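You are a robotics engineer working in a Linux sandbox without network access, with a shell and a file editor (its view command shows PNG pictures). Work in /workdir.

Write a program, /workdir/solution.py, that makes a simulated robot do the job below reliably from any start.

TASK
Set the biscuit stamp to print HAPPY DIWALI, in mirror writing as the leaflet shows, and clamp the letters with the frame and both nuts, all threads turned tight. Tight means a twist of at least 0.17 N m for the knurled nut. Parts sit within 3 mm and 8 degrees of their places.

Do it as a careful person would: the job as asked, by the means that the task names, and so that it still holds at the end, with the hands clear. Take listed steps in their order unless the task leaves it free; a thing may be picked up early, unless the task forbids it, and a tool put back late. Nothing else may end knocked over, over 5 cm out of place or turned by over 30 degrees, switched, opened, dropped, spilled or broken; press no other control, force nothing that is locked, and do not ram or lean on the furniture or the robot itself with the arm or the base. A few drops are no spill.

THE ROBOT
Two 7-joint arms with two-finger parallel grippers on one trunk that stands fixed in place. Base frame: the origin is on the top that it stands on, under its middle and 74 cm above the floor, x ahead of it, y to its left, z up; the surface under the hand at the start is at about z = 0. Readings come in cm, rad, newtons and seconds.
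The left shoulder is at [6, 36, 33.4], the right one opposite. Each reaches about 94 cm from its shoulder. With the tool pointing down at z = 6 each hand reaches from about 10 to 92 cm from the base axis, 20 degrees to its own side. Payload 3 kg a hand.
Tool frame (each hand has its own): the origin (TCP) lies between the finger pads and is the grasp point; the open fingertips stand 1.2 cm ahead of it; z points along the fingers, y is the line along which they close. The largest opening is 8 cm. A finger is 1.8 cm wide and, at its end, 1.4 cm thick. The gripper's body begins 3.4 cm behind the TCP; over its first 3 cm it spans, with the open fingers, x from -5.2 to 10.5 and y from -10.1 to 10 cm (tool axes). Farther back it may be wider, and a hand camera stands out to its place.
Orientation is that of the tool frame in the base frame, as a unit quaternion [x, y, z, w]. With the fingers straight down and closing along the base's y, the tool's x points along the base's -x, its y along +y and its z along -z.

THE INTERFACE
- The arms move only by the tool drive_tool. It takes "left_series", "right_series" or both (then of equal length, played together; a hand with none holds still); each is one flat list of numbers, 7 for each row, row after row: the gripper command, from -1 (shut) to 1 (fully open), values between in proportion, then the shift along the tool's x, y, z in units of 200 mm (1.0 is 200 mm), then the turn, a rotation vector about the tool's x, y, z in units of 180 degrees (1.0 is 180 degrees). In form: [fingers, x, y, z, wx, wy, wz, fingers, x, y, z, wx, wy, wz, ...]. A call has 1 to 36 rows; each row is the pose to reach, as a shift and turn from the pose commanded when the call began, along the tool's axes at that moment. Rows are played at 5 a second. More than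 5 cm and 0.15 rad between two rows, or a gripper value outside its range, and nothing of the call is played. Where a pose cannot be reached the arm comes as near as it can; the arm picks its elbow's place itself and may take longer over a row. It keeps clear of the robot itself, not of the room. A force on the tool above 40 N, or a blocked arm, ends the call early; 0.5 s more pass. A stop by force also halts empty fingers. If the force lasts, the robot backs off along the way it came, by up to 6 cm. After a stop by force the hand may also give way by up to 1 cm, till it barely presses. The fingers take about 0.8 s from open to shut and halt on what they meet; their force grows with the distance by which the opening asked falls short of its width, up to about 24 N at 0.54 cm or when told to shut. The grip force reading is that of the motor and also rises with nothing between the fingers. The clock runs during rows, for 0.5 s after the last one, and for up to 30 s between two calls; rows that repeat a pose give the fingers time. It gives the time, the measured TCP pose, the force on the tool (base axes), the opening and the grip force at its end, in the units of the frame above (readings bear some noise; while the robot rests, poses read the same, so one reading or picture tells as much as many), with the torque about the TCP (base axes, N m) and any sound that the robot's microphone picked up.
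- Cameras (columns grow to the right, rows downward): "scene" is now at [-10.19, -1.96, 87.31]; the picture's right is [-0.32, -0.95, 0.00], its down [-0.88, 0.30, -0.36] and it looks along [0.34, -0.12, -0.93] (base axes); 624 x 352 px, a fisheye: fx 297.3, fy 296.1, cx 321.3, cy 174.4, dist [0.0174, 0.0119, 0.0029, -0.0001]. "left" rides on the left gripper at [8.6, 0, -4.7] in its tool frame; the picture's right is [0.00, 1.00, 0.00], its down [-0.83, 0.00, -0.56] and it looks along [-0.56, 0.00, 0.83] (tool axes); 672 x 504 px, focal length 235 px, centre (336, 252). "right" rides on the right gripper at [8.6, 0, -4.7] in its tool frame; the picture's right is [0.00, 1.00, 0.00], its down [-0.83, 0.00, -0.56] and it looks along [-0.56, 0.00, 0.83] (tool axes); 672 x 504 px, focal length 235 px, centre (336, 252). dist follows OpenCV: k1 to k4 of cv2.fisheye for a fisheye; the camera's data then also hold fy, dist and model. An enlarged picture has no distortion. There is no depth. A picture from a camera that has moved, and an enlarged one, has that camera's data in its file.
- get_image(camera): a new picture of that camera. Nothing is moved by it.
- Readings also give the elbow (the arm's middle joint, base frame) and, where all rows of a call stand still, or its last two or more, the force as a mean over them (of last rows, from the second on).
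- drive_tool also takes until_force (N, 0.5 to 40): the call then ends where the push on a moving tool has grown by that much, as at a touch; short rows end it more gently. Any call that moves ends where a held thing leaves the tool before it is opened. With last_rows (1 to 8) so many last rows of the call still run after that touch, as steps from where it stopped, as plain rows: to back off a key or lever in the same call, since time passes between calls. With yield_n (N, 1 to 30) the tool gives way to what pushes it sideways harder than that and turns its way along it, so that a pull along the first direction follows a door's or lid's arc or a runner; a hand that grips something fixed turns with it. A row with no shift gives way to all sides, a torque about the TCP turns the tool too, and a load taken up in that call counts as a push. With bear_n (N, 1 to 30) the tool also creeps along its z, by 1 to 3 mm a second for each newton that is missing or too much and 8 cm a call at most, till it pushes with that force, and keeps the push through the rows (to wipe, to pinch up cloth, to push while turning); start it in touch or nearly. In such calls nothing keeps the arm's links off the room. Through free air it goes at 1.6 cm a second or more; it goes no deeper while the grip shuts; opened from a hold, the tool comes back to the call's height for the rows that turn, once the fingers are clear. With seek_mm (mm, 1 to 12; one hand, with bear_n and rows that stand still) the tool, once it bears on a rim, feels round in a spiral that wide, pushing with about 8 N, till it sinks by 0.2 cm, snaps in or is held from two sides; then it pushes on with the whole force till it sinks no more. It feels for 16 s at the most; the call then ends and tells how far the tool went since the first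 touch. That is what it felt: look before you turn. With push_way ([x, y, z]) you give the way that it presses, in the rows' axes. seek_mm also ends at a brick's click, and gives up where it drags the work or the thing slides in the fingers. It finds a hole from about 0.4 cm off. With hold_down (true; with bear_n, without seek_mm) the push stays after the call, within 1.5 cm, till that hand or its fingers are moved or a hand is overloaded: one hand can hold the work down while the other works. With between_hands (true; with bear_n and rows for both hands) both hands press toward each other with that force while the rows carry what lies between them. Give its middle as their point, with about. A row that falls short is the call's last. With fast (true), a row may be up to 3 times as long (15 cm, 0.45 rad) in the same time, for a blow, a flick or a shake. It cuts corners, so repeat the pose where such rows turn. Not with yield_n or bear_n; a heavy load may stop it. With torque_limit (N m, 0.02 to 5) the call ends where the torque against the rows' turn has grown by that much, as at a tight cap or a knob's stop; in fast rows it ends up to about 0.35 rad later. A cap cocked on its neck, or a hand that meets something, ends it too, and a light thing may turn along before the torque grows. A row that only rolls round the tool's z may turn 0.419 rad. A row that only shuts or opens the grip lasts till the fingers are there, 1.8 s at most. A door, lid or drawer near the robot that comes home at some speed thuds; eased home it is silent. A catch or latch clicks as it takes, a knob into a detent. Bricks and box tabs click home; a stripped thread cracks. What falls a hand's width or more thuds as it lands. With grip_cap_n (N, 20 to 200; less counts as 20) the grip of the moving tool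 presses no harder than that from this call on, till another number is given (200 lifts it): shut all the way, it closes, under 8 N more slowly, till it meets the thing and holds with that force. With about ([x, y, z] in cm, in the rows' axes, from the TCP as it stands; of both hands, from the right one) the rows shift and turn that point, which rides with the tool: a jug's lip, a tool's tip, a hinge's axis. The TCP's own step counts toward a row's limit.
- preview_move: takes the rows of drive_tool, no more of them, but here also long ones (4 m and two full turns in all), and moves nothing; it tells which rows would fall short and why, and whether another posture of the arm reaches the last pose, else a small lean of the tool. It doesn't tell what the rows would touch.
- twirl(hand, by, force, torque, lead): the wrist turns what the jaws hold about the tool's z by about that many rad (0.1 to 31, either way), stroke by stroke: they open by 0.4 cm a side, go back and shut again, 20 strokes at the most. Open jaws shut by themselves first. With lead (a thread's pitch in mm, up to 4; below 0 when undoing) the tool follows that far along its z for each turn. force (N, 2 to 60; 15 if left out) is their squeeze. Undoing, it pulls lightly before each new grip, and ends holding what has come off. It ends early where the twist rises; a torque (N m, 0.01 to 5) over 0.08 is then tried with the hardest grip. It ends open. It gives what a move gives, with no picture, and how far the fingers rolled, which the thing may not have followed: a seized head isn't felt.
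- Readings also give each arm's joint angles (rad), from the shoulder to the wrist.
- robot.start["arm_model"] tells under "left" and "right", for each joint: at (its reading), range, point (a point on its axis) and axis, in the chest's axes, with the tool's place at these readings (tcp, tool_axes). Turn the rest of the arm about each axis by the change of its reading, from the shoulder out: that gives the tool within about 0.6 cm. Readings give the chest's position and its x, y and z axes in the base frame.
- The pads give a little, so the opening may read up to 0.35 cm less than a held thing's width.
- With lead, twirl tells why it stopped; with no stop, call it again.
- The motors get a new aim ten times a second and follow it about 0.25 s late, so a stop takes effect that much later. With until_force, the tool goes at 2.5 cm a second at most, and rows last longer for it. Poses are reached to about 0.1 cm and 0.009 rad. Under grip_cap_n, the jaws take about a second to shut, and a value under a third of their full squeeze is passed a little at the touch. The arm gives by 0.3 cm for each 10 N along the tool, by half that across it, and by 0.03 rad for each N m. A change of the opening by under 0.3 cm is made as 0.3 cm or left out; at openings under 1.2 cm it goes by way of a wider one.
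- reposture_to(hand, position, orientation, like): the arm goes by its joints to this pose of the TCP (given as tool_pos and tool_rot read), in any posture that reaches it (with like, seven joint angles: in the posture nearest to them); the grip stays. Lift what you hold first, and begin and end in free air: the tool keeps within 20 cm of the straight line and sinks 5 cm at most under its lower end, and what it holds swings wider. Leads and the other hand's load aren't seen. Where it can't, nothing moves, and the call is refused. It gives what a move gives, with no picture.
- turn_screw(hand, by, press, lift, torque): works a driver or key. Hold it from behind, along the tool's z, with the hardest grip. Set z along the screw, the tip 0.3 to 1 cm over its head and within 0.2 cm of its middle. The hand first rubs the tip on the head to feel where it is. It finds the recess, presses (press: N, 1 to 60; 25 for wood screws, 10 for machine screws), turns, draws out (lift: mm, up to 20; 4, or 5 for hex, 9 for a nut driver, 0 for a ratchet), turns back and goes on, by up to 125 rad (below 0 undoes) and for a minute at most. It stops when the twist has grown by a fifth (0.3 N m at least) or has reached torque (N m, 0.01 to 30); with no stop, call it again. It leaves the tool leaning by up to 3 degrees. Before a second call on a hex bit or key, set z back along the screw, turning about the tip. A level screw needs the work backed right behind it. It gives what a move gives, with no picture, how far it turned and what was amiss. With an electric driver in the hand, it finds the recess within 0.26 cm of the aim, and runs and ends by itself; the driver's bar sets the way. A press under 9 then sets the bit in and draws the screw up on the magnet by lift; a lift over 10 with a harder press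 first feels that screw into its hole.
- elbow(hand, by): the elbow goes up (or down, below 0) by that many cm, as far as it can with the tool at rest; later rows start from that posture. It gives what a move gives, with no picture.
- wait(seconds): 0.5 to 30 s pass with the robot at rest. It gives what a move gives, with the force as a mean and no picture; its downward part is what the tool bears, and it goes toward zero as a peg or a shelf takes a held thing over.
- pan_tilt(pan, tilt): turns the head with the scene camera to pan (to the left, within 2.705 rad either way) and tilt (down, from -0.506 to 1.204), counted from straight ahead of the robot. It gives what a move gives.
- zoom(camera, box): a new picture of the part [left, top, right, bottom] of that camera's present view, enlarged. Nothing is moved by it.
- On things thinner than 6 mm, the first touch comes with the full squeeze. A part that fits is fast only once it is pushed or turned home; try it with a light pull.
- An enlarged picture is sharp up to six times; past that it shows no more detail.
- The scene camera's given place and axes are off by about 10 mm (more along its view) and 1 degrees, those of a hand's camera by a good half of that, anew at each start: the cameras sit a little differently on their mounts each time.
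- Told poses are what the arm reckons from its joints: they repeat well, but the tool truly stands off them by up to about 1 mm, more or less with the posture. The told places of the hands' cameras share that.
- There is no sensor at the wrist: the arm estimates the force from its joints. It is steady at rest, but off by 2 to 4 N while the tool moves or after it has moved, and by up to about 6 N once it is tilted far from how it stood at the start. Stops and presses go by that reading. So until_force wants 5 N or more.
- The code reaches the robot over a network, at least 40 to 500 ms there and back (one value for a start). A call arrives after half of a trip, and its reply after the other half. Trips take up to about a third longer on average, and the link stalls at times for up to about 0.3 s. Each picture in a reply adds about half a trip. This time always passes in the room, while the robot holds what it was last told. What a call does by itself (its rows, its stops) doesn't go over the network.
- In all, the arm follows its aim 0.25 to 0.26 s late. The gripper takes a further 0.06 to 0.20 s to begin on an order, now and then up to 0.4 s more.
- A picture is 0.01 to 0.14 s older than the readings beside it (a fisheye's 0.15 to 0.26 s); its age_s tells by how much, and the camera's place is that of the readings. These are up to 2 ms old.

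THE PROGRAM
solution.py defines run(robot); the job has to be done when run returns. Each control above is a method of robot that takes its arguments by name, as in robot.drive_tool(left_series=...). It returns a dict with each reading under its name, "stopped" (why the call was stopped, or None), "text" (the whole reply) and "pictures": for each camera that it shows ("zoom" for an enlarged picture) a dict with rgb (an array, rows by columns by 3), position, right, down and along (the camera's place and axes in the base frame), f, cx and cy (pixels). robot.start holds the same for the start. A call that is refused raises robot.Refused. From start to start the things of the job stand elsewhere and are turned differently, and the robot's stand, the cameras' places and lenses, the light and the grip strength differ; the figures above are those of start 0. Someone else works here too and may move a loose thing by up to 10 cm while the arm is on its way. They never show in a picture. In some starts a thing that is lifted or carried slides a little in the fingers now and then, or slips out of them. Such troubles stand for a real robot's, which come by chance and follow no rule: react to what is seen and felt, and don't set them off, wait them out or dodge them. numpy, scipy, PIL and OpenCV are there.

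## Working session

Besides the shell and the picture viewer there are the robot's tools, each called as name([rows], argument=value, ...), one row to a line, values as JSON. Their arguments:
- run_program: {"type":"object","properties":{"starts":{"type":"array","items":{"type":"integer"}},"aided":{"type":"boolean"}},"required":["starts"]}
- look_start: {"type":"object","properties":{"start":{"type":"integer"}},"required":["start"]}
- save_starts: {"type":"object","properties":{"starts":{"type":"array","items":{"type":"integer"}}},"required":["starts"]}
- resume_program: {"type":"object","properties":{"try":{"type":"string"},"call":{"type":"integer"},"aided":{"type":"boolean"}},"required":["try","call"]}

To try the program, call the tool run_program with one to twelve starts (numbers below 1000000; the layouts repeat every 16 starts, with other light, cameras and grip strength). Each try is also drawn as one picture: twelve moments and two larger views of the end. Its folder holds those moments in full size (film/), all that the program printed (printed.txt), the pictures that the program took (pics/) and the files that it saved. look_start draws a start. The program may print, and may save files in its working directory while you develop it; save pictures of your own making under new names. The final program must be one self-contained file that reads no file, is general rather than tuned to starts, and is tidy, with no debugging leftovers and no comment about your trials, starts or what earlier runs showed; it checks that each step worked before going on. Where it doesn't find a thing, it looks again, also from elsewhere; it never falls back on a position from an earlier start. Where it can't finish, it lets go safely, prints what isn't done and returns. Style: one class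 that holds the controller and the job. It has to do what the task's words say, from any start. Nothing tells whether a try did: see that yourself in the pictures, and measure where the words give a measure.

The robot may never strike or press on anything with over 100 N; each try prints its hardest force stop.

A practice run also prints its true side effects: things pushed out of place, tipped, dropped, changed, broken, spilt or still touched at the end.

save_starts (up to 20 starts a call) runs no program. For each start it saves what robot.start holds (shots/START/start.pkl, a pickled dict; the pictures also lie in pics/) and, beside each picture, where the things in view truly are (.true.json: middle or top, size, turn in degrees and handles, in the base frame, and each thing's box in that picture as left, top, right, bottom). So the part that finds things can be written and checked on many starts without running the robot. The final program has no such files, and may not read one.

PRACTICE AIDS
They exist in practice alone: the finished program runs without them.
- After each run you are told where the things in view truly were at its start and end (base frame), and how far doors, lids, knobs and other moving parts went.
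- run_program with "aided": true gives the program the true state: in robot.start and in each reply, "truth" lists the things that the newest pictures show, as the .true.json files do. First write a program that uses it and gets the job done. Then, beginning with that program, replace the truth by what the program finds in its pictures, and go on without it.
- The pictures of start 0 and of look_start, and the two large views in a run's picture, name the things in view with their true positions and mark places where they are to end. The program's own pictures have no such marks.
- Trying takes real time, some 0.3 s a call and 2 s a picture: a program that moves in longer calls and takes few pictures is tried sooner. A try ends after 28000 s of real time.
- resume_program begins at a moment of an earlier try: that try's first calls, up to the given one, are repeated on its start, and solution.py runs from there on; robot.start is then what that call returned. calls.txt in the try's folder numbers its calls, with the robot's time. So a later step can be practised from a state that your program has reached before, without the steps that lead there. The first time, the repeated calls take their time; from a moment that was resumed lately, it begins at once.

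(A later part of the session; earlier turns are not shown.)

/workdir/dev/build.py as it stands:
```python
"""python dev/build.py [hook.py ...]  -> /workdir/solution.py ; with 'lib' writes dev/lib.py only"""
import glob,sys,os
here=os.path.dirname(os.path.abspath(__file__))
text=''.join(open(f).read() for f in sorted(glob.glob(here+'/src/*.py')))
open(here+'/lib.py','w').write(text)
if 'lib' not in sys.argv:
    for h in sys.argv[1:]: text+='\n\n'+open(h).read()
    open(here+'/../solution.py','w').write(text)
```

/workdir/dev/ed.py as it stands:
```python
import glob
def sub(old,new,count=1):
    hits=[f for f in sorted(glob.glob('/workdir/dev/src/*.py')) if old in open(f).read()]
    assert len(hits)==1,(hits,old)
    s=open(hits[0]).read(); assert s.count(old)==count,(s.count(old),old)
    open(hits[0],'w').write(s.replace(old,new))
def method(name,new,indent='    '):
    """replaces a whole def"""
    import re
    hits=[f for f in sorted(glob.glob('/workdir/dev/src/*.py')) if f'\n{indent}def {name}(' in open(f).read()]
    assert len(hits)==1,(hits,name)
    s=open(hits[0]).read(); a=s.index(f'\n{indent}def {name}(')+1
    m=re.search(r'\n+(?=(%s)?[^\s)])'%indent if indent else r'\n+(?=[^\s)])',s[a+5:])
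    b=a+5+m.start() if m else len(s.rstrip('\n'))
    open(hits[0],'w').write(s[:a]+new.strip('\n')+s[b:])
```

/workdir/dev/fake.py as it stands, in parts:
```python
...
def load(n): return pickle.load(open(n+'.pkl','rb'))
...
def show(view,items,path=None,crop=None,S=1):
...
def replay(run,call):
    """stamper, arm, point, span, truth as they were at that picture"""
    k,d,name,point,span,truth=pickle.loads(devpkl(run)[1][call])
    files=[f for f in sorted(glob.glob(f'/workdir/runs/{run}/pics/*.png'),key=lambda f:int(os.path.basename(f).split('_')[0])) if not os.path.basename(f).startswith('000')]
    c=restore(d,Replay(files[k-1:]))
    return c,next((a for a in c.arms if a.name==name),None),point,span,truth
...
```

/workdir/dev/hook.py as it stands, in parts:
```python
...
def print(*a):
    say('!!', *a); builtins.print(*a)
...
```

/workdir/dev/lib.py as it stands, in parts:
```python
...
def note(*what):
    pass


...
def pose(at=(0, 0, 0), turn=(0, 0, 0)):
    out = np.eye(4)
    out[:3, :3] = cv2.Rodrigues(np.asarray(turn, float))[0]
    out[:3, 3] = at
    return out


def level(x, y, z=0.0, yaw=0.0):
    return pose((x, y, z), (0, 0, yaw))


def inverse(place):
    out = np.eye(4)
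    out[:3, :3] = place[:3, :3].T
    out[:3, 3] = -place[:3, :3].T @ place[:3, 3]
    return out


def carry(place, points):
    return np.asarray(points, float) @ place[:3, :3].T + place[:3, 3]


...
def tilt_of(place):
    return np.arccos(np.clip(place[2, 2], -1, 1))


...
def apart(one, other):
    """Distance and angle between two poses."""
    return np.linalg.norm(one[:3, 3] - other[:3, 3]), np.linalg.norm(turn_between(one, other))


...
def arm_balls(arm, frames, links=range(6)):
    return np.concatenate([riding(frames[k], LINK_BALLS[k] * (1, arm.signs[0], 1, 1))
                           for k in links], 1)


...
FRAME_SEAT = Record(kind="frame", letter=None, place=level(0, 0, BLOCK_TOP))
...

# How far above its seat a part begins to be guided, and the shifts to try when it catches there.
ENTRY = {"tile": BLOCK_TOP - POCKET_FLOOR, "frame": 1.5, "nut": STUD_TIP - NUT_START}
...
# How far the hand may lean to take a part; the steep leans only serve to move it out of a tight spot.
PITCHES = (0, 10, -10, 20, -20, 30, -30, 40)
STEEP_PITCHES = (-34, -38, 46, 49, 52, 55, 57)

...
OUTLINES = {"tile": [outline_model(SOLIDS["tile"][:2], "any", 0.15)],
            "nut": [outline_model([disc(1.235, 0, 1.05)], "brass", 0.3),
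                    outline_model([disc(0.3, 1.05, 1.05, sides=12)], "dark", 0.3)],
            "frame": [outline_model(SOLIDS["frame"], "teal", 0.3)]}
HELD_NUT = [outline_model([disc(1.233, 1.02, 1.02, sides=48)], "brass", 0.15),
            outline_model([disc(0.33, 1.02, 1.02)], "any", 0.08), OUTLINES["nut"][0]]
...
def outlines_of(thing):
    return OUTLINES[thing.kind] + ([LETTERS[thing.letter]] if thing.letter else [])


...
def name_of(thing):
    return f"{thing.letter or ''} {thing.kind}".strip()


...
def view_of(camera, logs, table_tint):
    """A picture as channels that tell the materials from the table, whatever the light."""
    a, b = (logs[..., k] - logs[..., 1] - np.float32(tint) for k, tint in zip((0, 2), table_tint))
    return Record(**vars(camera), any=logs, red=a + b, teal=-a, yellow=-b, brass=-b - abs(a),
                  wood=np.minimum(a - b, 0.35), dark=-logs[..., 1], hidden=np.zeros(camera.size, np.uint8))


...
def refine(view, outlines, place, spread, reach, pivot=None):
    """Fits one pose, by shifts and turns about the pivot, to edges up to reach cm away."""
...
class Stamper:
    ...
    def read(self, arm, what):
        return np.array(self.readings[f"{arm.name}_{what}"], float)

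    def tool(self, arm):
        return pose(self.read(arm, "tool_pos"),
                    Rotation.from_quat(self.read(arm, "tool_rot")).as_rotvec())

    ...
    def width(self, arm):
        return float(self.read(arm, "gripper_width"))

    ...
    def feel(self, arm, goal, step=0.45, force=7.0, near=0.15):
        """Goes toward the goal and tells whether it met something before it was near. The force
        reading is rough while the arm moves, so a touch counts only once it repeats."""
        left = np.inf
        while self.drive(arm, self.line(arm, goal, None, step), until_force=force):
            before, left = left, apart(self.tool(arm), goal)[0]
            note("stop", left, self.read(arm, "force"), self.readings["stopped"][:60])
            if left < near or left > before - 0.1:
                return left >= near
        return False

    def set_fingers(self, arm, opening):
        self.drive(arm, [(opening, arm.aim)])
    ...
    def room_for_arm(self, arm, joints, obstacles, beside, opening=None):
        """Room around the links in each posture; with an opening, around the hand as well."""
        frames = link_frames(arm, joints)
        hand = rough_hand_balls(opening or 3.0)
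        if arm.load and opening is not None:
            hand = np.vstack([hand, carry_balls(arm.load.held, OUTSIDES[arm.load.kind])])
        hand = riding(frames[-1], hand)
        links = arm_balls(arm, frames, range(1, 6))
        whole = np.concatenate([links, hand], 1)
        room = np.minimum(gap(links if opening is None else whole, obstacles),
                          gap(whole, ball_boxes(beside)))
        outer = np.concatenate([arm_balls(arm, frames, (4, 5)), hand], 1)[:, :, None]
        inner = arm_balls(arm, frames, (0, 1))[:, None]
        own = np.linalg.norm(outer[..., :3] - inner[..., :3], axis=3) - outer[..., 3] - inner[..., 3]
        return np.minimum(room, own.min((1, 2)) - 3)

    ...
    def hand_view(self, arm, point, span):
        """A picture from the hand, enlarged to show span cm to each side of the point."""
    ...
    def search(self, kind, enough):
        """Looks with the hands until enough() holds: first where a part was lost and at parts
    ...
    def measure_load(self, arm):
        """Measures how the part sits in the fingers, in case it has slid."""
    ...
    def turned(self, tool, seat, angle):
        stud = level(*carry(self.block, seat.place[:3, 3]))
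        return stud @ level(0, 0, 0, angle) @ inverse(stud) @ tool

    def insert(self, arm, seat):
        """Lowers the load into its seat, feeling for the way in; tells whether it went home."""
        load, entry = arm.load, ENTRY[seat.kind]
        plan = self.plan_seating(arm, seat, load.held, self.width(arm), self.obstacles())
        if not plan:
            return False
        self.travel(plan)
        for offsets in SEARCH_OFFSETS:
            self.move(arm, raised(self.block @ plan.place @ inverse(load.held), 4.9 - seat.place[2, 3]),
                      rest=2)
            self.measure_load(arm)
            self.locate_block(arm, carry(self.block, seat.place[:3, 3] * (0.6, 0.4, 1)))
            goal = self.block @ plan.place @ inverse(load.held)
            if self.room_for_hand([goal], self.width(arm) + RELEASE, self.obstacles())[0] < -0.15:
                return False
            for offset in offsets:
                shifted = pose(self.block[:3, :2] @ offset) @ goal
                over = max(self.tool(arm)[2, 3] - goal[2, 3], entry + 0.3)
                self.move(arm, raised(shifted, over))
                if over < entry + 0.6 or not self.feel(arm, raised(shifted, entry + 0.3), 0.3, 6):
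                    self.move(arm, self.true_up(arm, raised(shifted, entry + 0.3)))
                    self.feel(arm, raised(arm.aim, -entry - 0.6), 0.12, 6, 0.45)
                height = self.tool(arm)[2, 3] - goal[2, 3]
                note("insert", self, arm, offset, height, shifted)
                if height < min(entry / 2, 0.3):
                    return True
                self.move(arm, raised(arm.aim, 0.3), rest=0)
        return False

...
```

```bash
cd /workdir; python - <<'E'
import sys; sys.path.insert(0,'/workdir/dev')
from ed import *
sub('''        outer = np.concatenate([arm_balls(arm, frames, (4, 5)), hand], 1)[:, :, None]
''','''        outer = np.concatenate([arm_balls(arm, frames, (3,)) - (0, 0, 0, 1.5),
                                arm_balls(arm, frames, (4, 5)), hand], 1)[:, :, None]
''')
E
awk '/^\[(29[0-9]|3[0-9][0-9]|4[0-9][0-9]) /' runs/030_start0/log.txt | grep -v "seen . tile\|tray\|stop 0" | cut -c1-200 | head -70
```

```text
[291 400s] insert (0, 0) h-0.01 [ 0.05  0.01 -0.01] [-0.7  1.6  0.7] True
[295 404s] block [ 0.03 -0.03  0.01] 0.00 q0.98 err[-0.03  0.01]-0.5
[295 404s] ===== checking the stamp cpu16 pics80
[298 408s] block [-0.01 -0.02 -0.01] 0.06 q0.99 err[-0.04 -0.01]-0.4
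[298 408s] ===== placing the frame cpu16 pics81
[298 408s] plan left frame[ 23.98 -27.39   1.19]178 tilt6 q0.92 cost5.4 pitch-29 yaw85 open4.1 direct 
[303 416s] look left frame[ 24.03 -27.64   1.27]179 tilt7 q0.92 err[ 0.13 -0.14 -0.43]-0
[303 416s] plan left frame[ 24.03 -27.64   1.27]179 tilt7 q0.92 cost4.4 pitch-30 yaw85 open4.1 direct at hand
[307 422s] grip 3.17 3.1 [-0.02 -0.03 -0.04] [ 1.2 -0.1  0.4]
[309 424s] REFUSED reposture_to it found no way there; nothing moved
[313 432s] load [-0.06  0.    0.02] [ 0.5  -0.16 -0.1 ] q0.00 0.76  err[-0.18 -0.    0.01]-0
[314 432s] block [ 0.01 -0.12 -0.  ] 0.02 q0.83 err[-0.04 -0.12]-0.4
[318 438s] stop 1.81 [-0.4  1.2  0.2] stopped in row 5 (left hand): the force on the tool changed 
[319 439s] stop 1.8 [-0.3  0.9  0.4] stopped in row 3 (left hand): the force on the tool changed 
[319 439s] insert (0, 0) h1.52 [ 0.02 -0.05  1.52] [-0.3  0.9  0.4] True
[323 444s] stop 1.79 [-1.3  2.5  0.3] stopped in row 6 (left hand): the force on the tool changed 
[324 445s] stop 1.79 [-1.4  2.3  0.4] stopped in row 4 (left hand): the force on the tool changed 
[324 445s] insert (0.09, 0) h1.51 [-0.01 -0.06  1.51] [-1.4  2.3  0.4] True
[328 450s] stop 1.78 [-2.7  1.1  0.5] stopped in row 6 (left hand): the force on the tool changed 
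[329 451s] stop 1.78 [-2.9  1.1  0.7] stopped in row 3 (left hand): the force on the tool changed 
[329 451s] insert (-0.09, 0) h1.51 [0.04 0.04 1.51] [-2.9  1.1  0.7] True
[332 453s] load [ 1.66 -0.04 -0.05] [-16.96   0.06   0.89] q0.00 0.88  err[ 1.25  0.09 -1.3 ]0
[333 453s] block [0.02 0.02 0.01] -0.02 q0.85 err[-0.02 -0.11]-0.4
[336 460s] stop 1.09 [-2.3  0.7 -0.2] stopped in row 12 (left hand): the force on the tool changed
[337 461s] stop 1.09 [-1.7  1.9 -0.9] stopped in row 3 (left hand): the force on the tool changed 
[337 461s] insert (0, 0.08) h0.78 [ 0.03 -0.04  0.78] [-1.7  1.9 -0.9] True
[341 467s] stop 1.07 [-0.6 -0.3 -0.2] stopped in row 12 (left hand): the force on the tool changed
[342 468s] stop 1.07 [ 0.   0.  -0.5] stopped in row 4 (left hand): the force on the tool changed 
[342 468s] insert (0, -0.08) h0.76 [0.14 0.01 0.76] [ 0.   0.  -0.5] True
[346 474s] stop 1.05 [-1.2  0.3 -0.7] stopped in row 13 (left hand): the force on the tool changed
[347 476s] stop 1.05 [-1.   0.5 -0.7] stopped in row 3 (left hand): the force on the tool changed 
[347 476s] insert (0.18, 0) h0.79 [ 0.05 -0.04  0.79] [-1.   0.5 -0.7] True
[351 482s] stop 1.02 [-1.7  0.4  0.9] stopped in row 12 (left hand): the force on the tool changed
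[352 483s] stop 1.02 [-1.8  0.3  1. ] stopped in row 4 (left hand): the force on the tool changed 
[352 483s] insert (-0.18, 0) h0.78 [0.04 0.01 0.78] [-1.8  0.3  1. ] True
[355 485s] load [-0.17  0.   -0.1 ] [10.31 -0.03 -0.91] q0.00 0.40  err[ 0.67  0.08 -1.17]-0
[356 485s] block [0.   0.04 0.02] 0.06 q0.76 err[-0.02 -0.06]-0.4
[360 491s] stop 1.6 [-1.9  1.2 -0.4] stopped in row 8 (left hand): the force on the tool changed 
[361 493s] stop 1.58 [-1.9  1.  -0.8] stopped in row 4 (left hand): the force on the tool changed 
[361 493s] insert (0.1, 0.1) h1.29 [ 0.02 -0.    1.29] [-1.9  1.  -0.8] True
[365 498s] stop 1.53 [-1.   1.3  0.7] stopped in row 8 (left hand): the force on the tool changed 
[366 499s] stop 1.5 [-1.4  1.   0. ] stopped in row 3 (left hand): the force on the tool changed 
[366 499s] insert (-0.1, 0.1) h1.25 [-0.04  0.01  1.25] [-1.4  1.   0. ] True
[370 504s] stop 1.54 [-2.   0.8  2.1] stopped in row 8 (left hand): the force on the tool changed 
[371 506s] stop 1.51 [-2.1  1.2  1.6] stopped in row 3 (left hand): the force on the tool changed 
[371 506s] insert (-0.1, -0.1) h1.20 [-0.02 -0.    1.2 ] [-2.1  1.2  1.6] True
[375 511s] stop 1.53 [-3.   1.   1.7] stopped in row 8 (left hand): the force on the tool changed 
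[376 512s] stop 1.5 [-2.7  1.2  0.4] stopped in row 3 (left hand): the force on the tool changed 
[376 512s] insert (0.1, -0.1) h1.19 [ 0.03 -0.    1.19] [-2.7  1.2  0.4] True
[380 517s] stop 1.45 [-1.7  0.9 -0.1] stopped in row 9 (left hand): the force on the tool changed 
[381 519s] stop 1.45 [-2.1  0.7 -1.7] stopped in row 3 (left hand): the force on the tool changed 
[381 519s] insert (0.28, 0) h1.17 [ 0.09 -0.08  1.17] [-2.1  0.7 -1.7] True
[385 524s] stop 1.37 [-1.2  0.7  0.6] stopped in row 9 (left hand): the force on the tool changed 
[386 525s] stop 1.37 [-1.6  0.8  0.9] stopped in row 3 (left hand): the force on the tool changed 
[386 525s] insert (-0.28, 0) h1.11 [0.02 0.02 1.11] [-1.6  0.8  0.9] True
[387 526s] !! While placing the frame: the frame didn't go into its place.
[387 526s] ===== sorting things out cpu18 pics88
[399 534s] survey [0.33 0.84 0.78 0.96] [38.25 -1.71] err[-0.05 -0.01]-0.4 E[43.48 29.25  1.62]-89 q0.88; T[ 35.98 -25.85   1.62]-91 q0.84; nut[ 35.02 -29.96   0.92]-0 q0.96; nut[ 44.14 -29.09   0.92]
[406 552s] look left frame[21.89  1.96  0.7 ]30 q0.68 err[-0.01 -0.14  0.  ]0
[406 552s] ===== placing the frame cpu20 pics98
[406 552s] plan left frame[21.89  1.96  0.7 ]30 q0.68 cost0.9 pitch-0 yaw120 open4.1 direct 
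[409 558s] look left frame[21.96  1.97  0.68]30 q0.98 err[ 0.06 -0.13 -0.02]0
[409 558s] plan left frame[21.96  1.97  0.68]30 q0.98 cost-0.6 pitch-0 yaw120 open4.1 direct at hand
[413 564s] grip 3.17 3.1 [-0.03 -0.04  0.01] [-0.9  1.8  1.3]
[417 570s] load [ 0.15 -0.1   0.02] [-0.06 -0.33  0.05] q0.00 0.87  err[ 0.04 -0.04 -0.07]-0
[418 570s] block [ 0.08 -0.11  0.01] -0.15 q1.00 err[ 0.03 -0.12]-0.5
[422 578s] insert (0, 0) h-0.01 [ 0.02  0.01 -0.01] [-2.2  0.4  2.6] True
[426 582s] block [ 0.01  0.01 -0.02] -0.02 q1.00 err[ 0.04 -0.12]-0.5
[426 582s] seen frame [-0.01  0.01  0.  ] 0.68
[426 582s] ===== placing the nut cpu21 pics102
```

```bash
cd /workdir; cat > /tmp/s4.py <<'E'
import sys; sys.path.insert(0,"/workdir/dev")
from fake import *
ims=[]
for call in (313,332):
    c,arm,point,span,truth=replay('030_start0',call)
    before=arm.load.held.copy(); views=[]
    hv=c.hand_view; c.hand_view=lambda *a:(views.append(hv(*a)),views[-1])[1]
    c.measure_load(arm)
    print([t for t in truth if 'teal' in t['name']], (c.tool(arm)@before)[:3,3], (c.tool(arm)@arm.load.held)[:3,3])
    ims.append(np.vstack([show(views[0],[(OUTLINES['frame'][0],c.tool(arm)@h)])[100:] for h in (before,arm.load.held)]))
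cv2.imwrite('/tmp/s4.png',np.hstack(ims)[...,::-1])
E
python /tmp/s4.py
```

```text
[{'name': 'teal frame', 'centre': [38.4, -1.7, 5.6], 'size': [17.2, 8.4, 1.4], 'yaw': -90.0, 'tilt': 0, 'foot_top_z': [4.9, 6.3]}] [38.28 -1.7   4.93] [38.22 -1.7   4.94]
[{'name': 'teal frame', 'centre': [38.4, -1.9, 5.6], 'size': [17.2, 8.4, 1.4], 'yaw': -90.0, 'tilt': 0, 'foot_top_z': [4.9, 6.3]}] [38.24 -1.84  4.88] [39.71 -1.81  4.11]
```

View /tmp/s4.png

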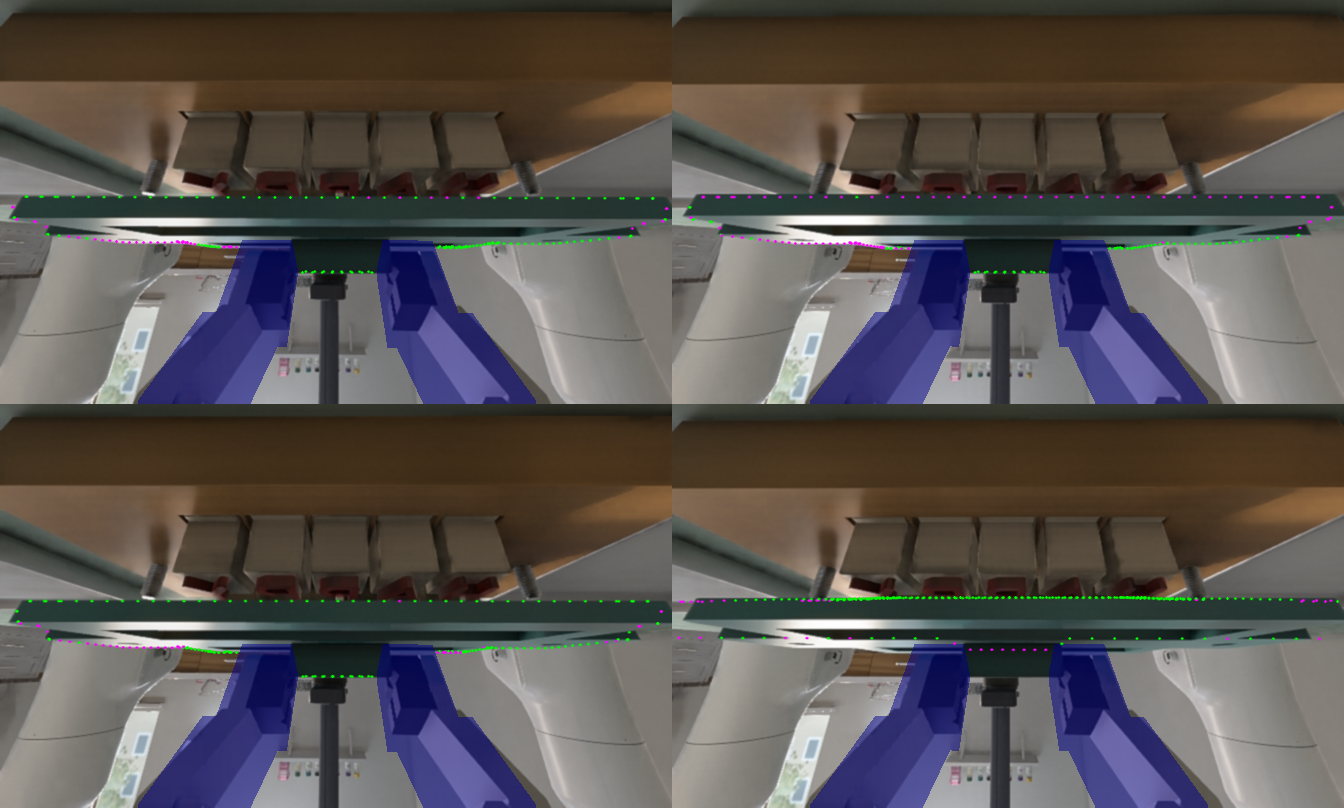

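```bash
cd /workdir; cat > /tmp/s5.py <<'E'
import re,glob,sys,collections
R=collections.defaultdict(list)
for f in sorted(sum((glob.glob(f'/workdir/runs/{p}_*/log.txt') for p in sys.argv[1:]),[])):
    cur=None
    for l in open(f):
        m=re.search(r'plan \w+ (\w+)\[.*pitch(-?\d+) .*direct at hand',l)
        if m:
            k=m[1] if m[1] in('nut','frame') else 'tile'; cur=[f.split('/')[-2],l.split()[0][1:],0,None,None]; R[k,round(int(m[2])/10)*10].append(cur)
        elif cur and '] insert' in l: cur[2]+=1
        elif cur and '] load' in l and cur[3] is None:
            m=re.search(r'err\[(.*?)\]',l); cur[3]=m and max(abs(float(x)) for x in m[1].split()[:2]); cur[4]=float(re.search(r'q\S+ (\S+)',l)[1])
for k in sorted(R):
    v=R[k]; e=[x[3] for x in v if x[3] is not None]; q=[x[4] for x in v if x[4]]
    print(k,len(v),'maxerr',max(e,default=None),'minq',min(q,default=None),[x[:3] for x in v if x[2]!=1])
E
python /tmp/s5.py 030 025; grep -h "insert\|load" runs/030_start{2,10}/log.txt | grep -B2 "insert (0.09\|insert (-0.09" | cut -c1-150
```

```text
('frame', -30) 1 maxerr 0.18 minq 0.76 [['030_start0', '303', 13]]
('frame', 0) 8 maxerr 0.22 minq 0.77 []
('frame', 10) 1 maxerr 0.07 minq 0.87 []
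('frame', 20) 1 maxerr 0.05 minq 0.97 []
('nut', 0) 18 maxerr 0.22 minq 0.57 [['025_start6', '315', 3], ['030_start0', '429', 0]]
('nut', 30) 2 maxerr 0.25 minq 0.61 []
('nut', 40) 1 maxerr 0.13 minq 0.6 [['025_start6', '363', 7]]
('tile', -10) 9 maxerr 0.38 minq 0.78 [['030_start2', '116', 3]]
('tile', 0) 144 maxerr 0.45 minq 0.61 [['025_start14', '262', 4], ['030_start10', '193', 2], ['030_start10', '263', 3], ['030_start11', '286', 0]]
('tile', 10) 2 maxerr 0.05 minq 0.77 []
('tile', 20) 2 maxerr 0.09 minq 0.75 []
('tile', 30) 2 maxerr 0.05 minq 0.6 []
('tile', 40) 1 maxerr 0.12 minq 0.6 []
[124 150s] load [-0.03 -0.01  0.3 ] [  0.64 -16.43  -1.78] q0.00 0.82  err[-0.02  0.38 -0.36]-2
[130 158s] insert (0, 0) h0.56 [0.02 0.03 0.56] [ 0.1 -1.   2.2] True
[135 164s] insert (0.09, 0) h0.58 [-0.1   0.06  0.58] [-0.9 -0.5  1. ] True
[139 169s] insert (-0.09, 0) h0.11 [0.   0.02 0.11] [-0.7 -1.   1.7] True
--
[201 287s] load [ 0.1  -0.02 -0.04] [ 0.75 -1.49 -1.19] q0.00 0.78  err[ 0.01 -0.05  0.04]-1
[207 296s] insert (0, 0) h0.62 [-0.02  0.06  0.62] [-0.5 -0.5  0.4] True
[211 302s] insert (0.09, 0) h0.06 [ 0.01 -0.03  0.06] [-0.9 -1.2  0.3] True
--
[271 394s] load [-0.01 -0.04  0.43] [  0.17 -23.45  -2.04] q0.00 0.76  err[ 0.03  0.45 -0.6 ]-3
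[277 403s] insert (0, 0) h0.45 [0.06 0.03 0.45] [ 0.3 -1.6 -0.7] True
[282 410s] insert (0.09, 0) h0.47 [-0.06 -0.02  0.47] [-0.6 -1.2 -0.1] True
[286 415s] insert (-0.09, 0) h-0.09 [-0.    0.04 -0.09] [ 0.3 -0.4  0.2] True
```

```bash
cd /workdir; cat > /tmp/s4.py <<'E'
import sys; sys.path.insert(0,"/workdir/dev")
from fake import *
ims=[]
for run,call in (('030_start2',124),('030_start10',271)):
    c,arm,point,span,truth=replay(run,call)
    before=arm.load.held.copy(); views=[]
    hv=c.hand_view; c.hand_view=lambda *a:(views.append(hv(*a)),views[-1])[1]
    c.measure_load(arm)
    P=c.tool(arm)@arm.load.held
    print(min((t for t in truth if 'tile' in t['name']),key=lambda t:np.linalg.norm(t['centre']-P[:3,3])), (c.tool(arm)@before)[:3,3], P[:3,3],np.degrees(tilt_of(P)))
    ims.append(np.hstack([show(views[0],[(o,c.tool(arm)@h) for o in outlines_of(arm.load)])[40:-40,120:-120] for h in (before,arm.load.held)]))
cv2.imwrite('/tmp/s4.png',np.vstack(ims)[...,::-1])
E
python /tmp/s4.py; grep "^\[1[2-4][0-9] " runs/030_start2/log.txt | grep -v stop | cut -c1-150
```

```text
{'name': 'letter p tile', 'centre': [40.9, 6.1, 6.1], 'size': [1.5, 2.4, 2.4], 'yaw': -83.0, 'tilt': 0, 'foot_top_z': [4.9, 7.3]} [40.89  6.12  4.89] [40.89  6.19  4.6 ] 16.373908630823422
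{'name': 'letter l tile', 'centre': [34.6, 7.8, 6.2], 'size': [1.5, 2.4, 2.4], 'yaw': -89.0, 'tilt': 0, 'foot_top_z': [5.0, 7.4]} [34.59  7.81  4.95] [34.63  7.82  4.52] 23.4484383200206
[120 144s] grip 1.82 1.9 [-0.01  0.03  0.02] [ 0.1 -0.8  1.4]
[124 150s] load [-0.03 -0.01  0.3 ] [  0.64 -16.43  -1.78] q0.00 0.82  err[-0.02  0.38 -0.36]-2
[125 150s] block [-0.05  0.01 -0.05] -0.15 q0.97 err[-0.03  0.01]-0.3
[130 158s] insert (0, 0) h0.56 [0.02 0.03 0.56] [ 0.1 -1.   2.2] True
[135 164s] insert (0.09, 0) h0.58 [-0.1   0.06  0.58] [-0.9 -0.5  1. ] True
[139 169s] insert (-0.09, 0) h0.11 [0.   0.02 0.11] [-0.7 -1.   1.7] True
[143 173s] block [ 0.01 -0.18  0.04] 0.08 q0.84 err[-0.02  0.03]-0.2
[143 173s] seen P tile [-0.01  0.04  0.02] 0.98
[143 173s] ===== placing the Y tile cpu8 pics42
[143 173s] plan left Y[ 35.86 -16.49   1.62]-91 q0.83 cost1.1 pitch-0 yaw89 open2.9 direct 
[147 180s] tray [ 0.27 -0.  ] 1.0
[147 180s] look left T[ 36.13 -20.82   1.62]-91 q0.89 err[0.13 0.18 0.02]-1; Y[ 36.12 -16.46   1.62]-90 q0.86 err[0.12 0.14 0.02]-0
[147 180s] plan left Y[ 36.12 -16.46   1.62]-90 q0.86 cost-0.4 pitch-0 yaw90 open2.9 direct at hand
```

View /tmp/s4.png

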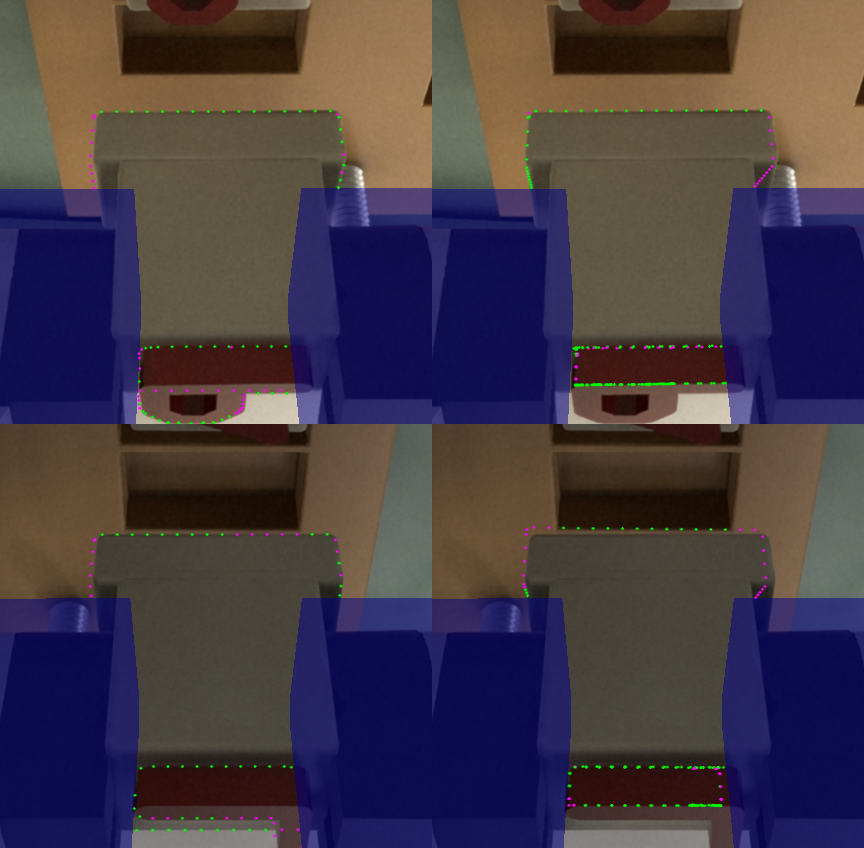

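```bash
cd /workdir; cat > /tmp/s6.py <<'E'
import sys; sys.path.insert(0,"/workdir/dev")
from fake import *
import re
items=[]
for f in sorted(glob.glob('/workdir/runs/030_*/log.txt')+glob.glob('/workdir/runs/025_*/log.txt')+glob.glob('/workdir/runs/02[6-9]_*/log.txt')):
    run=f.split('/')[-2]
    for call in re.findall(r'\[(\d+) \d+s\] load',open(f).read()):
        try: c,arm,point,span,truth=replay(run,int(call))
        except Exception as e: continue
        view=c.hand_view(arm,point,span); tool=c.tool(arm); L=arm.load
        key={'tile':'tile','nut':'nut','frame':'teal'}[L.kind]
        P=tool@L.held; mid=carry(P,(0,0,{'tile':1.2,'nut':.52,'frame':.7}[L.kind]))
        T=[t for t in truth if key in t['name'] and np.linalg.norm(t['centre']-mid)<2.5]
        if not T: continue
        t=min(T,key=lambda t:np.linalg.norm(t['centre']-mid))
        off=(t['centre']-mid)@tool[:3,:3]
        logs=view.any; cam=Record(place=view.place,f=view.f,centre=view.centre,size=view.size)
        items.append(dict(run=run,call=call,load=L,tool=tool,truth=t,rgb=np.clip(np.exp(logs)-6,0,255).astype(np.float16),cam=cam,hidden=view.hidden,tint=c.tints[arm.name],width=c.width(arm)))
        if abs(off).max()>0.2 or t['tilt']>2: print(run,call,name_of(L),off,t['tilt'],round(np.degrees(tilt_of(P))))
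print(len(items)); pickle.dump(items,open('/tmp/loads.pkl','wb'))
E
python /tmp/s6.py; ls -la /tmp/loads.pkl
```

```text
025_start0 228 A tile [-0.02 -0.09  0.26] 1 0
025_start0 277 L tile [0.03 0.06 0.34] 1 0
025_start11 62 H tile [ 0.25 -0.04  0.02] 1 0
025_start11 102 P tile [ 0.23 -0.09  0.03] 0 0
025_start12 83 A tile [ 0.08 -0.    0.28] 1 0
025_start12 148 Y tile [-0.11 -0.08  0.23] 1 0
025_start12 237 A tile [-0.2  -0.   -0.02] 0 0
025_start13 124 P tile [-0.01 -0.11  0.25] 1 0
025_start14 287 L tile [-0.19  0.02  0.22] 8 0
025_start6 390 nut [-0.24 -0.04  0.05] 1 1
025_start6 415 nut [-0.21  0.06  0.25] 1 0
025_start9 83 A tile [ 0.03 -0.11  0.26] 0 0
030_start0 286 I tile [ 0.04 -0.05  0.28] 1 0
030_start0 355 frame [-1.2   0.1  -0.21] 0 0
030_start10 344 frame [ 0.09 -0.01  0.58] 0 0
030_start10 384 nut [ 0.22  0.05 -0.01] 0 0
030_start13 103 P tile [-0.   -0.02  0.27] 1 0
030_start2 414 nut [-0.22 -0.01  0.03] 0 0
030_start9 125 P tile [ 0.1  -0.03  0.21] 0 0
030_start9 145 Y tile [ 0.23 -0.05 -0.02] 0 0
030_start9 353 nut [ 0.27 -0.03 -0.03] 0 0
197
-rw-r--r-- 1 agent agent 467247085 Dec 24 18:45 /tmp/loads.pkl
```

```bash
cd /workdir; python - <<'E'
import sys; sys.path.insert(0,'/workdir/dev')
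from ed import *
method('measure_load','''    def measure_load(self, arm):
        """Measures how the part sits in the fingers. It may well have slid, but hardly turned."""
        load, tool = arm.load, self.tool(arm)
        expected = tool @ load.held
        view = self.hand_view(arm, carry(expected, (0, 0, 0.6)), 9 if load.kind == "frame" else 2.5)
        outlines, spread = outlines_of(load), (0.08, 0.05, 0.04, 0.01, 0.03, 0.02)
        if load.kind == "nut":
            view.hidden[:] = 0
            outlines, spread = HELD_NUT, (0.3, 0.1, 0.3, 0.01, 0.03, 0.02)
        best, quality = refine(view, outlines, expected, spread, 0.3, tool)
        for down, pitch in product((-0.4, 0, 0.4, 0.8), (0, 0.2, -0.2)) if quality < 0.75 else ():
            guess = tool @ pose((0, 0, down), (0, pitch, 0)) @ load.held
            place, other = refine(view, outlines, guess, (0.25, 0.1, 0.25, 0.01, 0.04, 0.02), 0.4, tool)
            other -= 1.5 * apart(place, expected)[1]
            if other > quality:
                best, quality = place, other
        note("load", self, arm, inverse(tool) @ best, 0, quality)
        if quality < 0.4:
            raise RuntimeError(f"the {name_of(load)} doesn't sit well in the fingers")
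        load.held = inverse(tool) @ best
''')
E
cat > /tmp/s7.py <<'E'
import sys; sys.path.insert(0,"/workdir/dev")
from fake import *
import lib
items=pickle.load(open('/tmp/loads.pkl','rb'))
class C(Stamper):
    def __init__(s): pass
    def tool(s,arm): return s.T
    def hand_view(s,*a): return s.view
Q=[]
lib.note=lambda *a: Q.append(a[-1])
E={'tile':[],'nut':[],'frame':[]}
for it in items:
    if (it['run'],it['call'])==('030_start0','355'): continue
    c=C(); c.T=it['tool']; c.view=view_of(it['cam'],np.log(it['rgb'].astype(np.float32)+6),it['tint']); c.view.hidden=it['hidden'].copy()
    L=Record(**vars(it['load'])); arm=Record(load=L); h0=L.held
    try: c.measure_load(arm)
    except RuntimeError as e: print(it['run'],it['call'],e,Q[-1]); continue
    P=c.T@L.held; off=(carry(P,(0,0,{'tile':1.2,'nut':.52,'frame':.7}[L.kind]))-it['truth']['centre'])@c.T[:3,:3]
    tilt=np.degrees(tilt_of(P)); E[L.kind].append((*off,tilt,Q[-1]))
    if abs(off).max()>0.16 or abs(tilt-it['truth']['tilt'])>3 or Q[-1]<.55: print(it['run'],it['call'],name_of(L),off,round(tilt),it['truth']['tilt'],round(Q[-1],2))
for k,v in E.items(): v=np.array(v); print(k,len(v),'mean',v.mean(0),'sd',v.std(0))
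E
python /tmp/s7.py
```

```text
025_start0 228 A tile [-0.16  0.06  0.02] 0 1 0.87
025_start11 62 H tile [-0.21  0.07 -0.02] 0 1 0.76
025_start11 82 A tile [-0.17  0.13 -0.03] 0 1 0.81
025_start11 102 P tile [-0.22  0.11 -0.05] 1 0 0.72
025_start11 144 Y tile [-0.   -0.16 -0.06] 1 0 0.8
025_start11 185 I tile [-0.19  0.12 -0.06] 1 0 0.88
025_start11 221 W tile [-0.23  0.03 -0.  ] 0 0 0.81
025_start11 241 A tile [-0.19  0.05  0.03] 1 1 0.78
025_start12 193 I tile [ 0.17 -0.06 -0.01] 4 0 0.94
025_start14 162 Y tile [-0.16  0.07 -0.02] 1 0 0.74
025_start14 287 L tile [-0.2  -0.01  0.09] 2 8 0.53
025_start6 184 I tile [-0.22  0.02 -0.01] 0 0 0.85
026_start13 260 the W tile doesn't sit well in the fingers 0.0
026_start13 281 the A tile doesn't sit well in the fingers 0.0
030_start0 313 frame [-0.17  0.    0.05] 1 0 0.76
030_start10 344 frame [-0.23  0.   -0.01] 0 0 0.92
030_start11 65 H tile [-0.19  0.07 -0.01] 0 0 0.68
030_start11 85 A tile [-0.24  0.12  0.04] 1 0 0.78
030_start11 105 P tile [-0.21  0.07 -0.04] 0 0 0.72
030_start11 125 P tile [-0.17  0.13 -0.07] 0 0 0.76
030_start11 147 Y tile [ 0.01 -0.19  0.07] 1 0 0.75
030_start11 167 D tile [ 0.   -0.19  0.02] 0 0 0.89
030_start11 188 I tile [-0.18  0.14  0.  ] 1 1 0.87
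030_start11 224 W tile [-0.2   0.13 -0.02] 0 0 0.78
030_start11 244 A tile [-0.21  0.11  0.04] 1 0 0.81
030_start11 274 L tile [-0.22 -0.03  0.04] 1 0 0.65
030_start11 349 I tile [-0.26  0.14  0.01] 0 1 0.88
030_start11 395 nut [-0.26  0.13  0.01] 1 0 0.84
030_start11 419 nut [-0.38  0.02  0.1 ] 1 0 0.7
030_start13 146 Y tile [0.06 0.16 0.07] 1 0 0.77
030_start14 353 nut [-0.2  -0.01 -0.05] 1 0 0.72
030_start14 385 nut [-0.16  0.09 -0.  ] 0 0 0.58
030_start9 125 P tile [-0.17  0.11 -0.04] 0 0 0.78
030_start9 190 I tile [-0.14  0.16 -0.02] 1 1 0.94
030_start9 286 L tile [-0.01  0.17  0.02] 1 0 0.86
030_start9 353 nut [-0.21  0.11 -0.06] 1 0 0.7
030_start9 393 nut [-0.14  0.18 -0.02] 1 0 0.63
tile 160 mean [-0.03  0.03 -0.    0.7   0.77] sd [0.09 0.07 0.04 0.56 0.07]
nut 22 mean [-0.08  0.05  0.02  0.84  0.71] sd [0.11 0.06 0.06 0.4  0.07]
frame 12 mean [-0.06  0.02  0.    0.38  0.9 ] sd [0.09 0.08 0.05 0.21 0.08]
```

```bash
cd /workdir; rm /tmp/loads.pkl; python - <<'E'
import sys; sys.path.insert(0,'/workdir/dev')
from ed import *
sub('''PITCHES = (0, 10, -10, 20, -20, 30, -30, 40)
STEEP_PITCHES = (-34, -38, 46, 49, 52, 55, 57)''','''PITCHES = (0, 10, -10, 20, 30, 40)
STEEP_PITCHES = (-20, -30, -34, -38, 46, 49, 52, 55, 57)''')
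sub('''                shifted = pose(self.block[:3, :2] @ offset) @ goal
''','''                shifted = level(0, 0, 0, 0) @ goal
''')
sub('''                shifted = level(0, 0, 0, 0) @ goal
''','''                shifted = pose(axes @ offset) @ goal
''')
sub('''                return False
            for offset in offsets:''','''                return False
            axes = np.c_[np.cross(goal[:3, 1], (0, 0, 1)), goal[:3, 1]] * (1.5 if seat is FRAME_SEAT else 1)
            for offset in offsets:''')
sub('''# How far above its seat a part begins to be guided, and the shifts to try when it catches there.''','''# How far above its seat a part begins to be guided, and the shifts to try when it catches there,
# along and across the finger pads.''')
E
cat /tmp/t7.py | head -40; python dev/build.py lib; (timeout 550 python /tmp/t7.py 0 1 2 3 4 5 6 7 > /tmp/t7a.txt 2>&1 &  timeout 550 python /tmp/t7.py 8 9 10 11 12 13 14 15 > /tmp/t7b.txt 2>&1; wait); cat /tmp/t7a.txt /tmp/t7b.txt | cut -c1-250
```

```text
"""plans + routes through a whole job, kinematic only"""
import sys; sys.path.insert(0,'/workdir/dev')
from fake import *
import lib
def setj(c,a,j,w=None):
    T=tool_of(a,j); r=c.readings=dict(c.readings); r[a.name+'_joint angles']=j; r[a.name+'_tool_pos']=T[:3,3]; r[a.name+'_tool_rot']=Rotation.from_matrix(T[:3,:3]).as_quat(); a.aim=T
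    if w is not None: r[a.name+'_gripper_width']=w; a.opening=w
LEGS=[]
def swing(c,a,goal):
    t0=time.time()
    try: way=c.route(a,goal,set()); LEGS.append(f'{len(way)}'+(f'({time.time()-t0:.0f}s)' if time.time()-t0>1.5 else ''))
    except RuntimeError: LEGS.append(f'NOWAY({time.time()-t0:.0f}s)')
    setj(c,a,goal); a.parked=False
Stamper.swing=swing
def legs():
    s=','.join(LEGS); LEGS.clear(); return '' if set(s)<=set('1,') else '['+s+']'
for n in map(int,sys.argv[1:]):
    c=state(n); out=[]; T0=time.time()
    for a in c.arms:
        j=solve_arm(a,level(42,a.shoulder[1],50)@fingers_down(np.pi)); a.rest=j[awkwardness(a,j).argmin()]; setj(c,a,a.rest,3.0); a.parked=True
    for seat in TILE_SEATS+[FRAME_SEAT]+NUT_SEATS:
        th=[t for t in c.things if (t.kind,t.letter)==(seat.kind,seat.letter)] or [t for t in c.things if (t.kind,t.letter)==(seat.kind,None)]
        t0=time.time()
        if not th: out.append(name_of(seat)+' MISSING'); c.seated.append(seat); continue
        p=th[0].letter==seat.letter and c.plan_pick(th,seat) or c.plan_pick(th,None); t=time.time()-t0
        if not p: out.append(f'{name_of(seat)} NOPLAN{middle_of(th[0])[:2].round()} {t:.0f}s'); c.things=[x for x in c.things if x is not th[0]]
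        else:
            g=p.grip; a=p.arm; pitch=np.degrees(np.arcsin(g.tool[2,0]))
            c.travel(p); c.things=[x for x in c.things if x is not g.thing]
            if p.direct:
                a.load=Record(kind=seat.kind,letter=seat.letter,held=g.held); setj(c,a,p.joints[0],g.width)
                q=c.plan_seating(a,seat,g.held,g.width,c.obstacles()); c.travel(q); a.load=None; setj(c,a,q.joints[0],g.width+.7)
            out.append(f"{seat.letter or seat.kind}:{a.name[0]}{p.cost:.1f}"+(f' p{pitch:.0f}' if abs(pitch)>3 else '')+('' if p.direct else ' STAGE')+(f'@{middle_of(g.thing)[:2].round()}' if p.cost>4 or not p.direct else '')+(f' {t:.0f}s' if t>4 else '')+legs())
        c.seated.append(seat)
    for seat in NUT_SEATS[::-1]:
        p=c.plan_tightening(seat,NUT_SEATS[seat is NUT_SEATS[0]])
        if p:
            c.travel(p.hold); setj(c,p.hold.arm,p.hold.joints[-1],2.9); c.swing(p.turn.arm,p.turn.joints[0]); c.park(p.turn.arm); setj(c,p.hold.arm,p.hold.joints[0]); c.park(p.hold.arm)
        out.append('T:'+(f'{p.turn.arm.name[0]}{p.cost:.1f} e{link_frames(c.arms[1],(p.hold if p.hold.arm is c.arms[1] else p.turn).joints)[2][1][:,1].min()-c.walls[0,1]:.0f}' if p else 'NONE')+legs())
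    print(n,f'{time.time()-T0:.0f}s',' '.join(out),flush=True)
0 4s H:r1.5[2,1] A:r0.9 P:r1.1 P:r1.0 Y:l1.3 D:l1.0 I:l1.8[2,2] W:l1.3 A:l0.9 L:l3.2[2,1] I:r2.4 p20[2,2,1] frame:l5.5 p28@[ 24. -27.][1,2,2] nut:l1.7 nut:r1.6 T:l1.4 e26 T:r1.5 e30
1 4s H:r1.4[2,1] A:r0.8 P:r1.7 P:r2.3 Y:l1.5[2,2,1] D:r1.1 I:r0.7 W:r1.4 p-10 A:r5.5 p40@[54. 25.][2,2] L:l1.1 I:l2.6 p20 frame:r6.0 p30@[ 25. -37.][1,1,2] nut:l1.5 nut:l1.4 T:l2.3 e22 T:r1.8 e28
2 7s H:r1.7[2,1] A:l0.5 P:l0.9[1,2] P:r2.4 p-10[2,2,1] Y:r1.0 D:r2.2 p-10 STAGE@[33. 43.] I:r0.8 W:l2.3 STAGE@[ 25. -27.][1,2] A:l1.6[2,2] L:l1.9 STAGE@[ 40. -31.] I:r1.3[2,1,1] frame:r0.5 nut:r0.5 nut NOPLAN[ 30. -10.] 4s T:l0.8 e27 T:r2.2 e28
3 3s H:r1.3 A:r0.7 P:r0.7 P:r0.3 Y:l1.5[1,2,1] D:l5.7 p40@[ 49. -15.] I:l1.0 W:r2.6 A:l1.3 L:r0.7 I:l0.8 p-10 STAGE@[46.  2.] frame:l1.2 p-10 nut:r0.9[1,2,2] nut:l3.1 p-10[1,2,2] T:l1.8 e24 T:r1.6 e29
4 4s H:r1.8[2,1] A:r0.5 P:r1.0 P:l0.8 Y:l0.7 D:l0.8 p-10 STAGE@[49. 14.] I:r2.3 p-10[1,2,1] W:l1.3[1,2,1] A:l1.3[2,1] L:l0.3 STAGE@[48.  9.] I:r3.7 p-20 STAGE@[20. 34.][1,2] frame:r0.8[3,3] nut:r0.5 nut:r1.6 p10[2,3] T:l1.7 e27 T:r3.4 e29
5 2s H:r1.4 A:r0.3 P:l1.1 P:r2.0[1,2,1] Y:l1.3 D:r2.7 p20[1,2,1] I:r0.2 W:r0.5 A:r0.8 L:r0.7[2,2] I:r1.1 frame:l2.6 p9[1,3,1] nut:l1.1 nut:l0.9 T:l1.1 e28 T:r1.7 e31
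6 6s H:l2.4[1,2] A:l1.1 P:r1.4 P:r1.4 p10 Y:r1.1 D:r2.0 I:r0.6 W:l0.9 A:r2.6 p20[1,2,1] L:r0.6 I:r2.2 frame:l1.8 p-3[1,2,1] nut:l0.8 nut NOPLAN[ 48. -14.] 3s T:l1.4 e25 T:r2.2 e29
7 5s H:r1.7[2,1] A:r0.8 P:l1.7 p-10[1,1,4] P:l3.1 p46 STAGE@[31. 45.] Y:l1.1[2,1] D:l1.0 I:r1.3[2,2,1] W:l4.4 p40@[ 7. -7.] A:r1.7[1,2,1] L:r0.4 I:l4.4 p40@[28. 39.] frame:r1.0 nut:r0.7[2,2] nut:r1.0 T:l1.9 e27 T:r3.4 e28[2,1,1,2]
8 3s H:r1.3 A:r0.7 P:r0.4 P:r0.5 Y:l1.4[1,2,1] D:l0.5[2,2] I:r0.8 W:l1.7[1,2,1] A:r1.2 L:r1.8 I:r0.3 STAGE@[ 48. -10.] frame:r1.7 p8 nut:l1.2 nut:r1.6 T:l1.9 e25 T:r1.1 e30
9 6s H:r1.5[2,1] A:r0.9 P:r1.1 P:l2.3 p20[1,1,2] Y:l1.3 D:r0.8 I:l0.9[1,2,3] W:l6.1 p-34 STAGE@[ 18. -34.] A:r1.8[2,1,1] L:r1.0 p-10 STAGE@[41.  8.] I:r2.1 p20 frame:l2.0[1,2,1] nut:l1.1 nut MISSING T:l2.5 e26 T:r2.8 e30[2,1,1,2]
10 8s H:r1.7[2,1] A:r1.2 P:r0.9 P:r1.8 p-10 Y:r1.1 D:r1.0 I:l3.4 p55 STAGE@[12. 25.] W:l1.1[2,1] A:r2.4[1,2,1] L:r1.2 I:r4.0 p-20 STAGE@[26. 44.] frame:l1.5[2,2,1] nut:l0.3 nut:l0.9 T:l1.3 e25 T:r2.2 e29
11 3s H:r1.2 A:r0.8 P:r0.4 P:r0.9 Y:l1.5[1,2,1] D:l0.9 I:r1.1 W:r1.6 STAGE@[ 49. -11.] A:l1.6 L tile MISSING I:r1.5[1,2,1] frame:r0.5[2,2] nut:r0.8 nut:r3.1 p10 T:l2.0 e24 T:r1.6 e29
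12 3s H:r1.3[2,1] A:l1.1[1,2,3] P:l1.1[1,2] P:r1.2[2,2,1] Y:l1.4[1,2,1] D:r2.7 p10[1,2,1] I:l1.4 p-10[1,1,3] W:r0.7 A:r0.7 L:r2.9 p-30 STAGE@[ 60. -31.][3] I:r4.7 p40@[10. -0.][3,1] frame:l1.6 p8[1,2,1] nut:r0.9 nut:l1.9[1,2,1] T:l1.3 e26 T:r1.6 e30
13 4s H:r1.6[2,1] A:l1.0 P:r0.8 P:r1.1[1,2] Y:l1.3 D:l0.2 STAGE@[44. 19.] I:r1.1[2,1,1] W:l9.7 p-10 STAGE@[ 20. -24.][1,2] A:r1.4[2,2,1] L:l3.5 p-34 STAGE@[ 17. -30.][1,2] I:l0.4 STAGE@[42. 10.][2] frame:l1.0 nut:l2.2 nut:l3.5 p20 T:l2.6 e26 T:r2.7 e
14 8s H:r1.4[2,1] A:r0.7 P:r0.5 P:r1.2 STAGE@[44. -2.] Y:l1.5[2,2,1] D:r1.8[1,2,1] I:r1.2[2,2] W:l2.4 p-10[1,2,1] A:r1.9[1,2,1] L:l1.8[1,2,1] I:l6.5 p55 STAGE@[15. 29.] frame:r1.3 p17[1,1,3] nut:l1.3 nut:l1.5[1,2] T:l3.4 e21 T:r2.8 e28
15 3s H:r1.8[2,1] A:r1.2 P:r0.6 P:r1.6[2,2] Y:l1.1 D:r0.9 I:l0.7[1,1,2] W:r1.5[1,2,1] A:r1.5 L:r0.7 I:r3.7 p30 frame:r0.8[2,3] nut:r0.3 nut:l1.1 T:l1.3 e26 T:r2.1 e29
```

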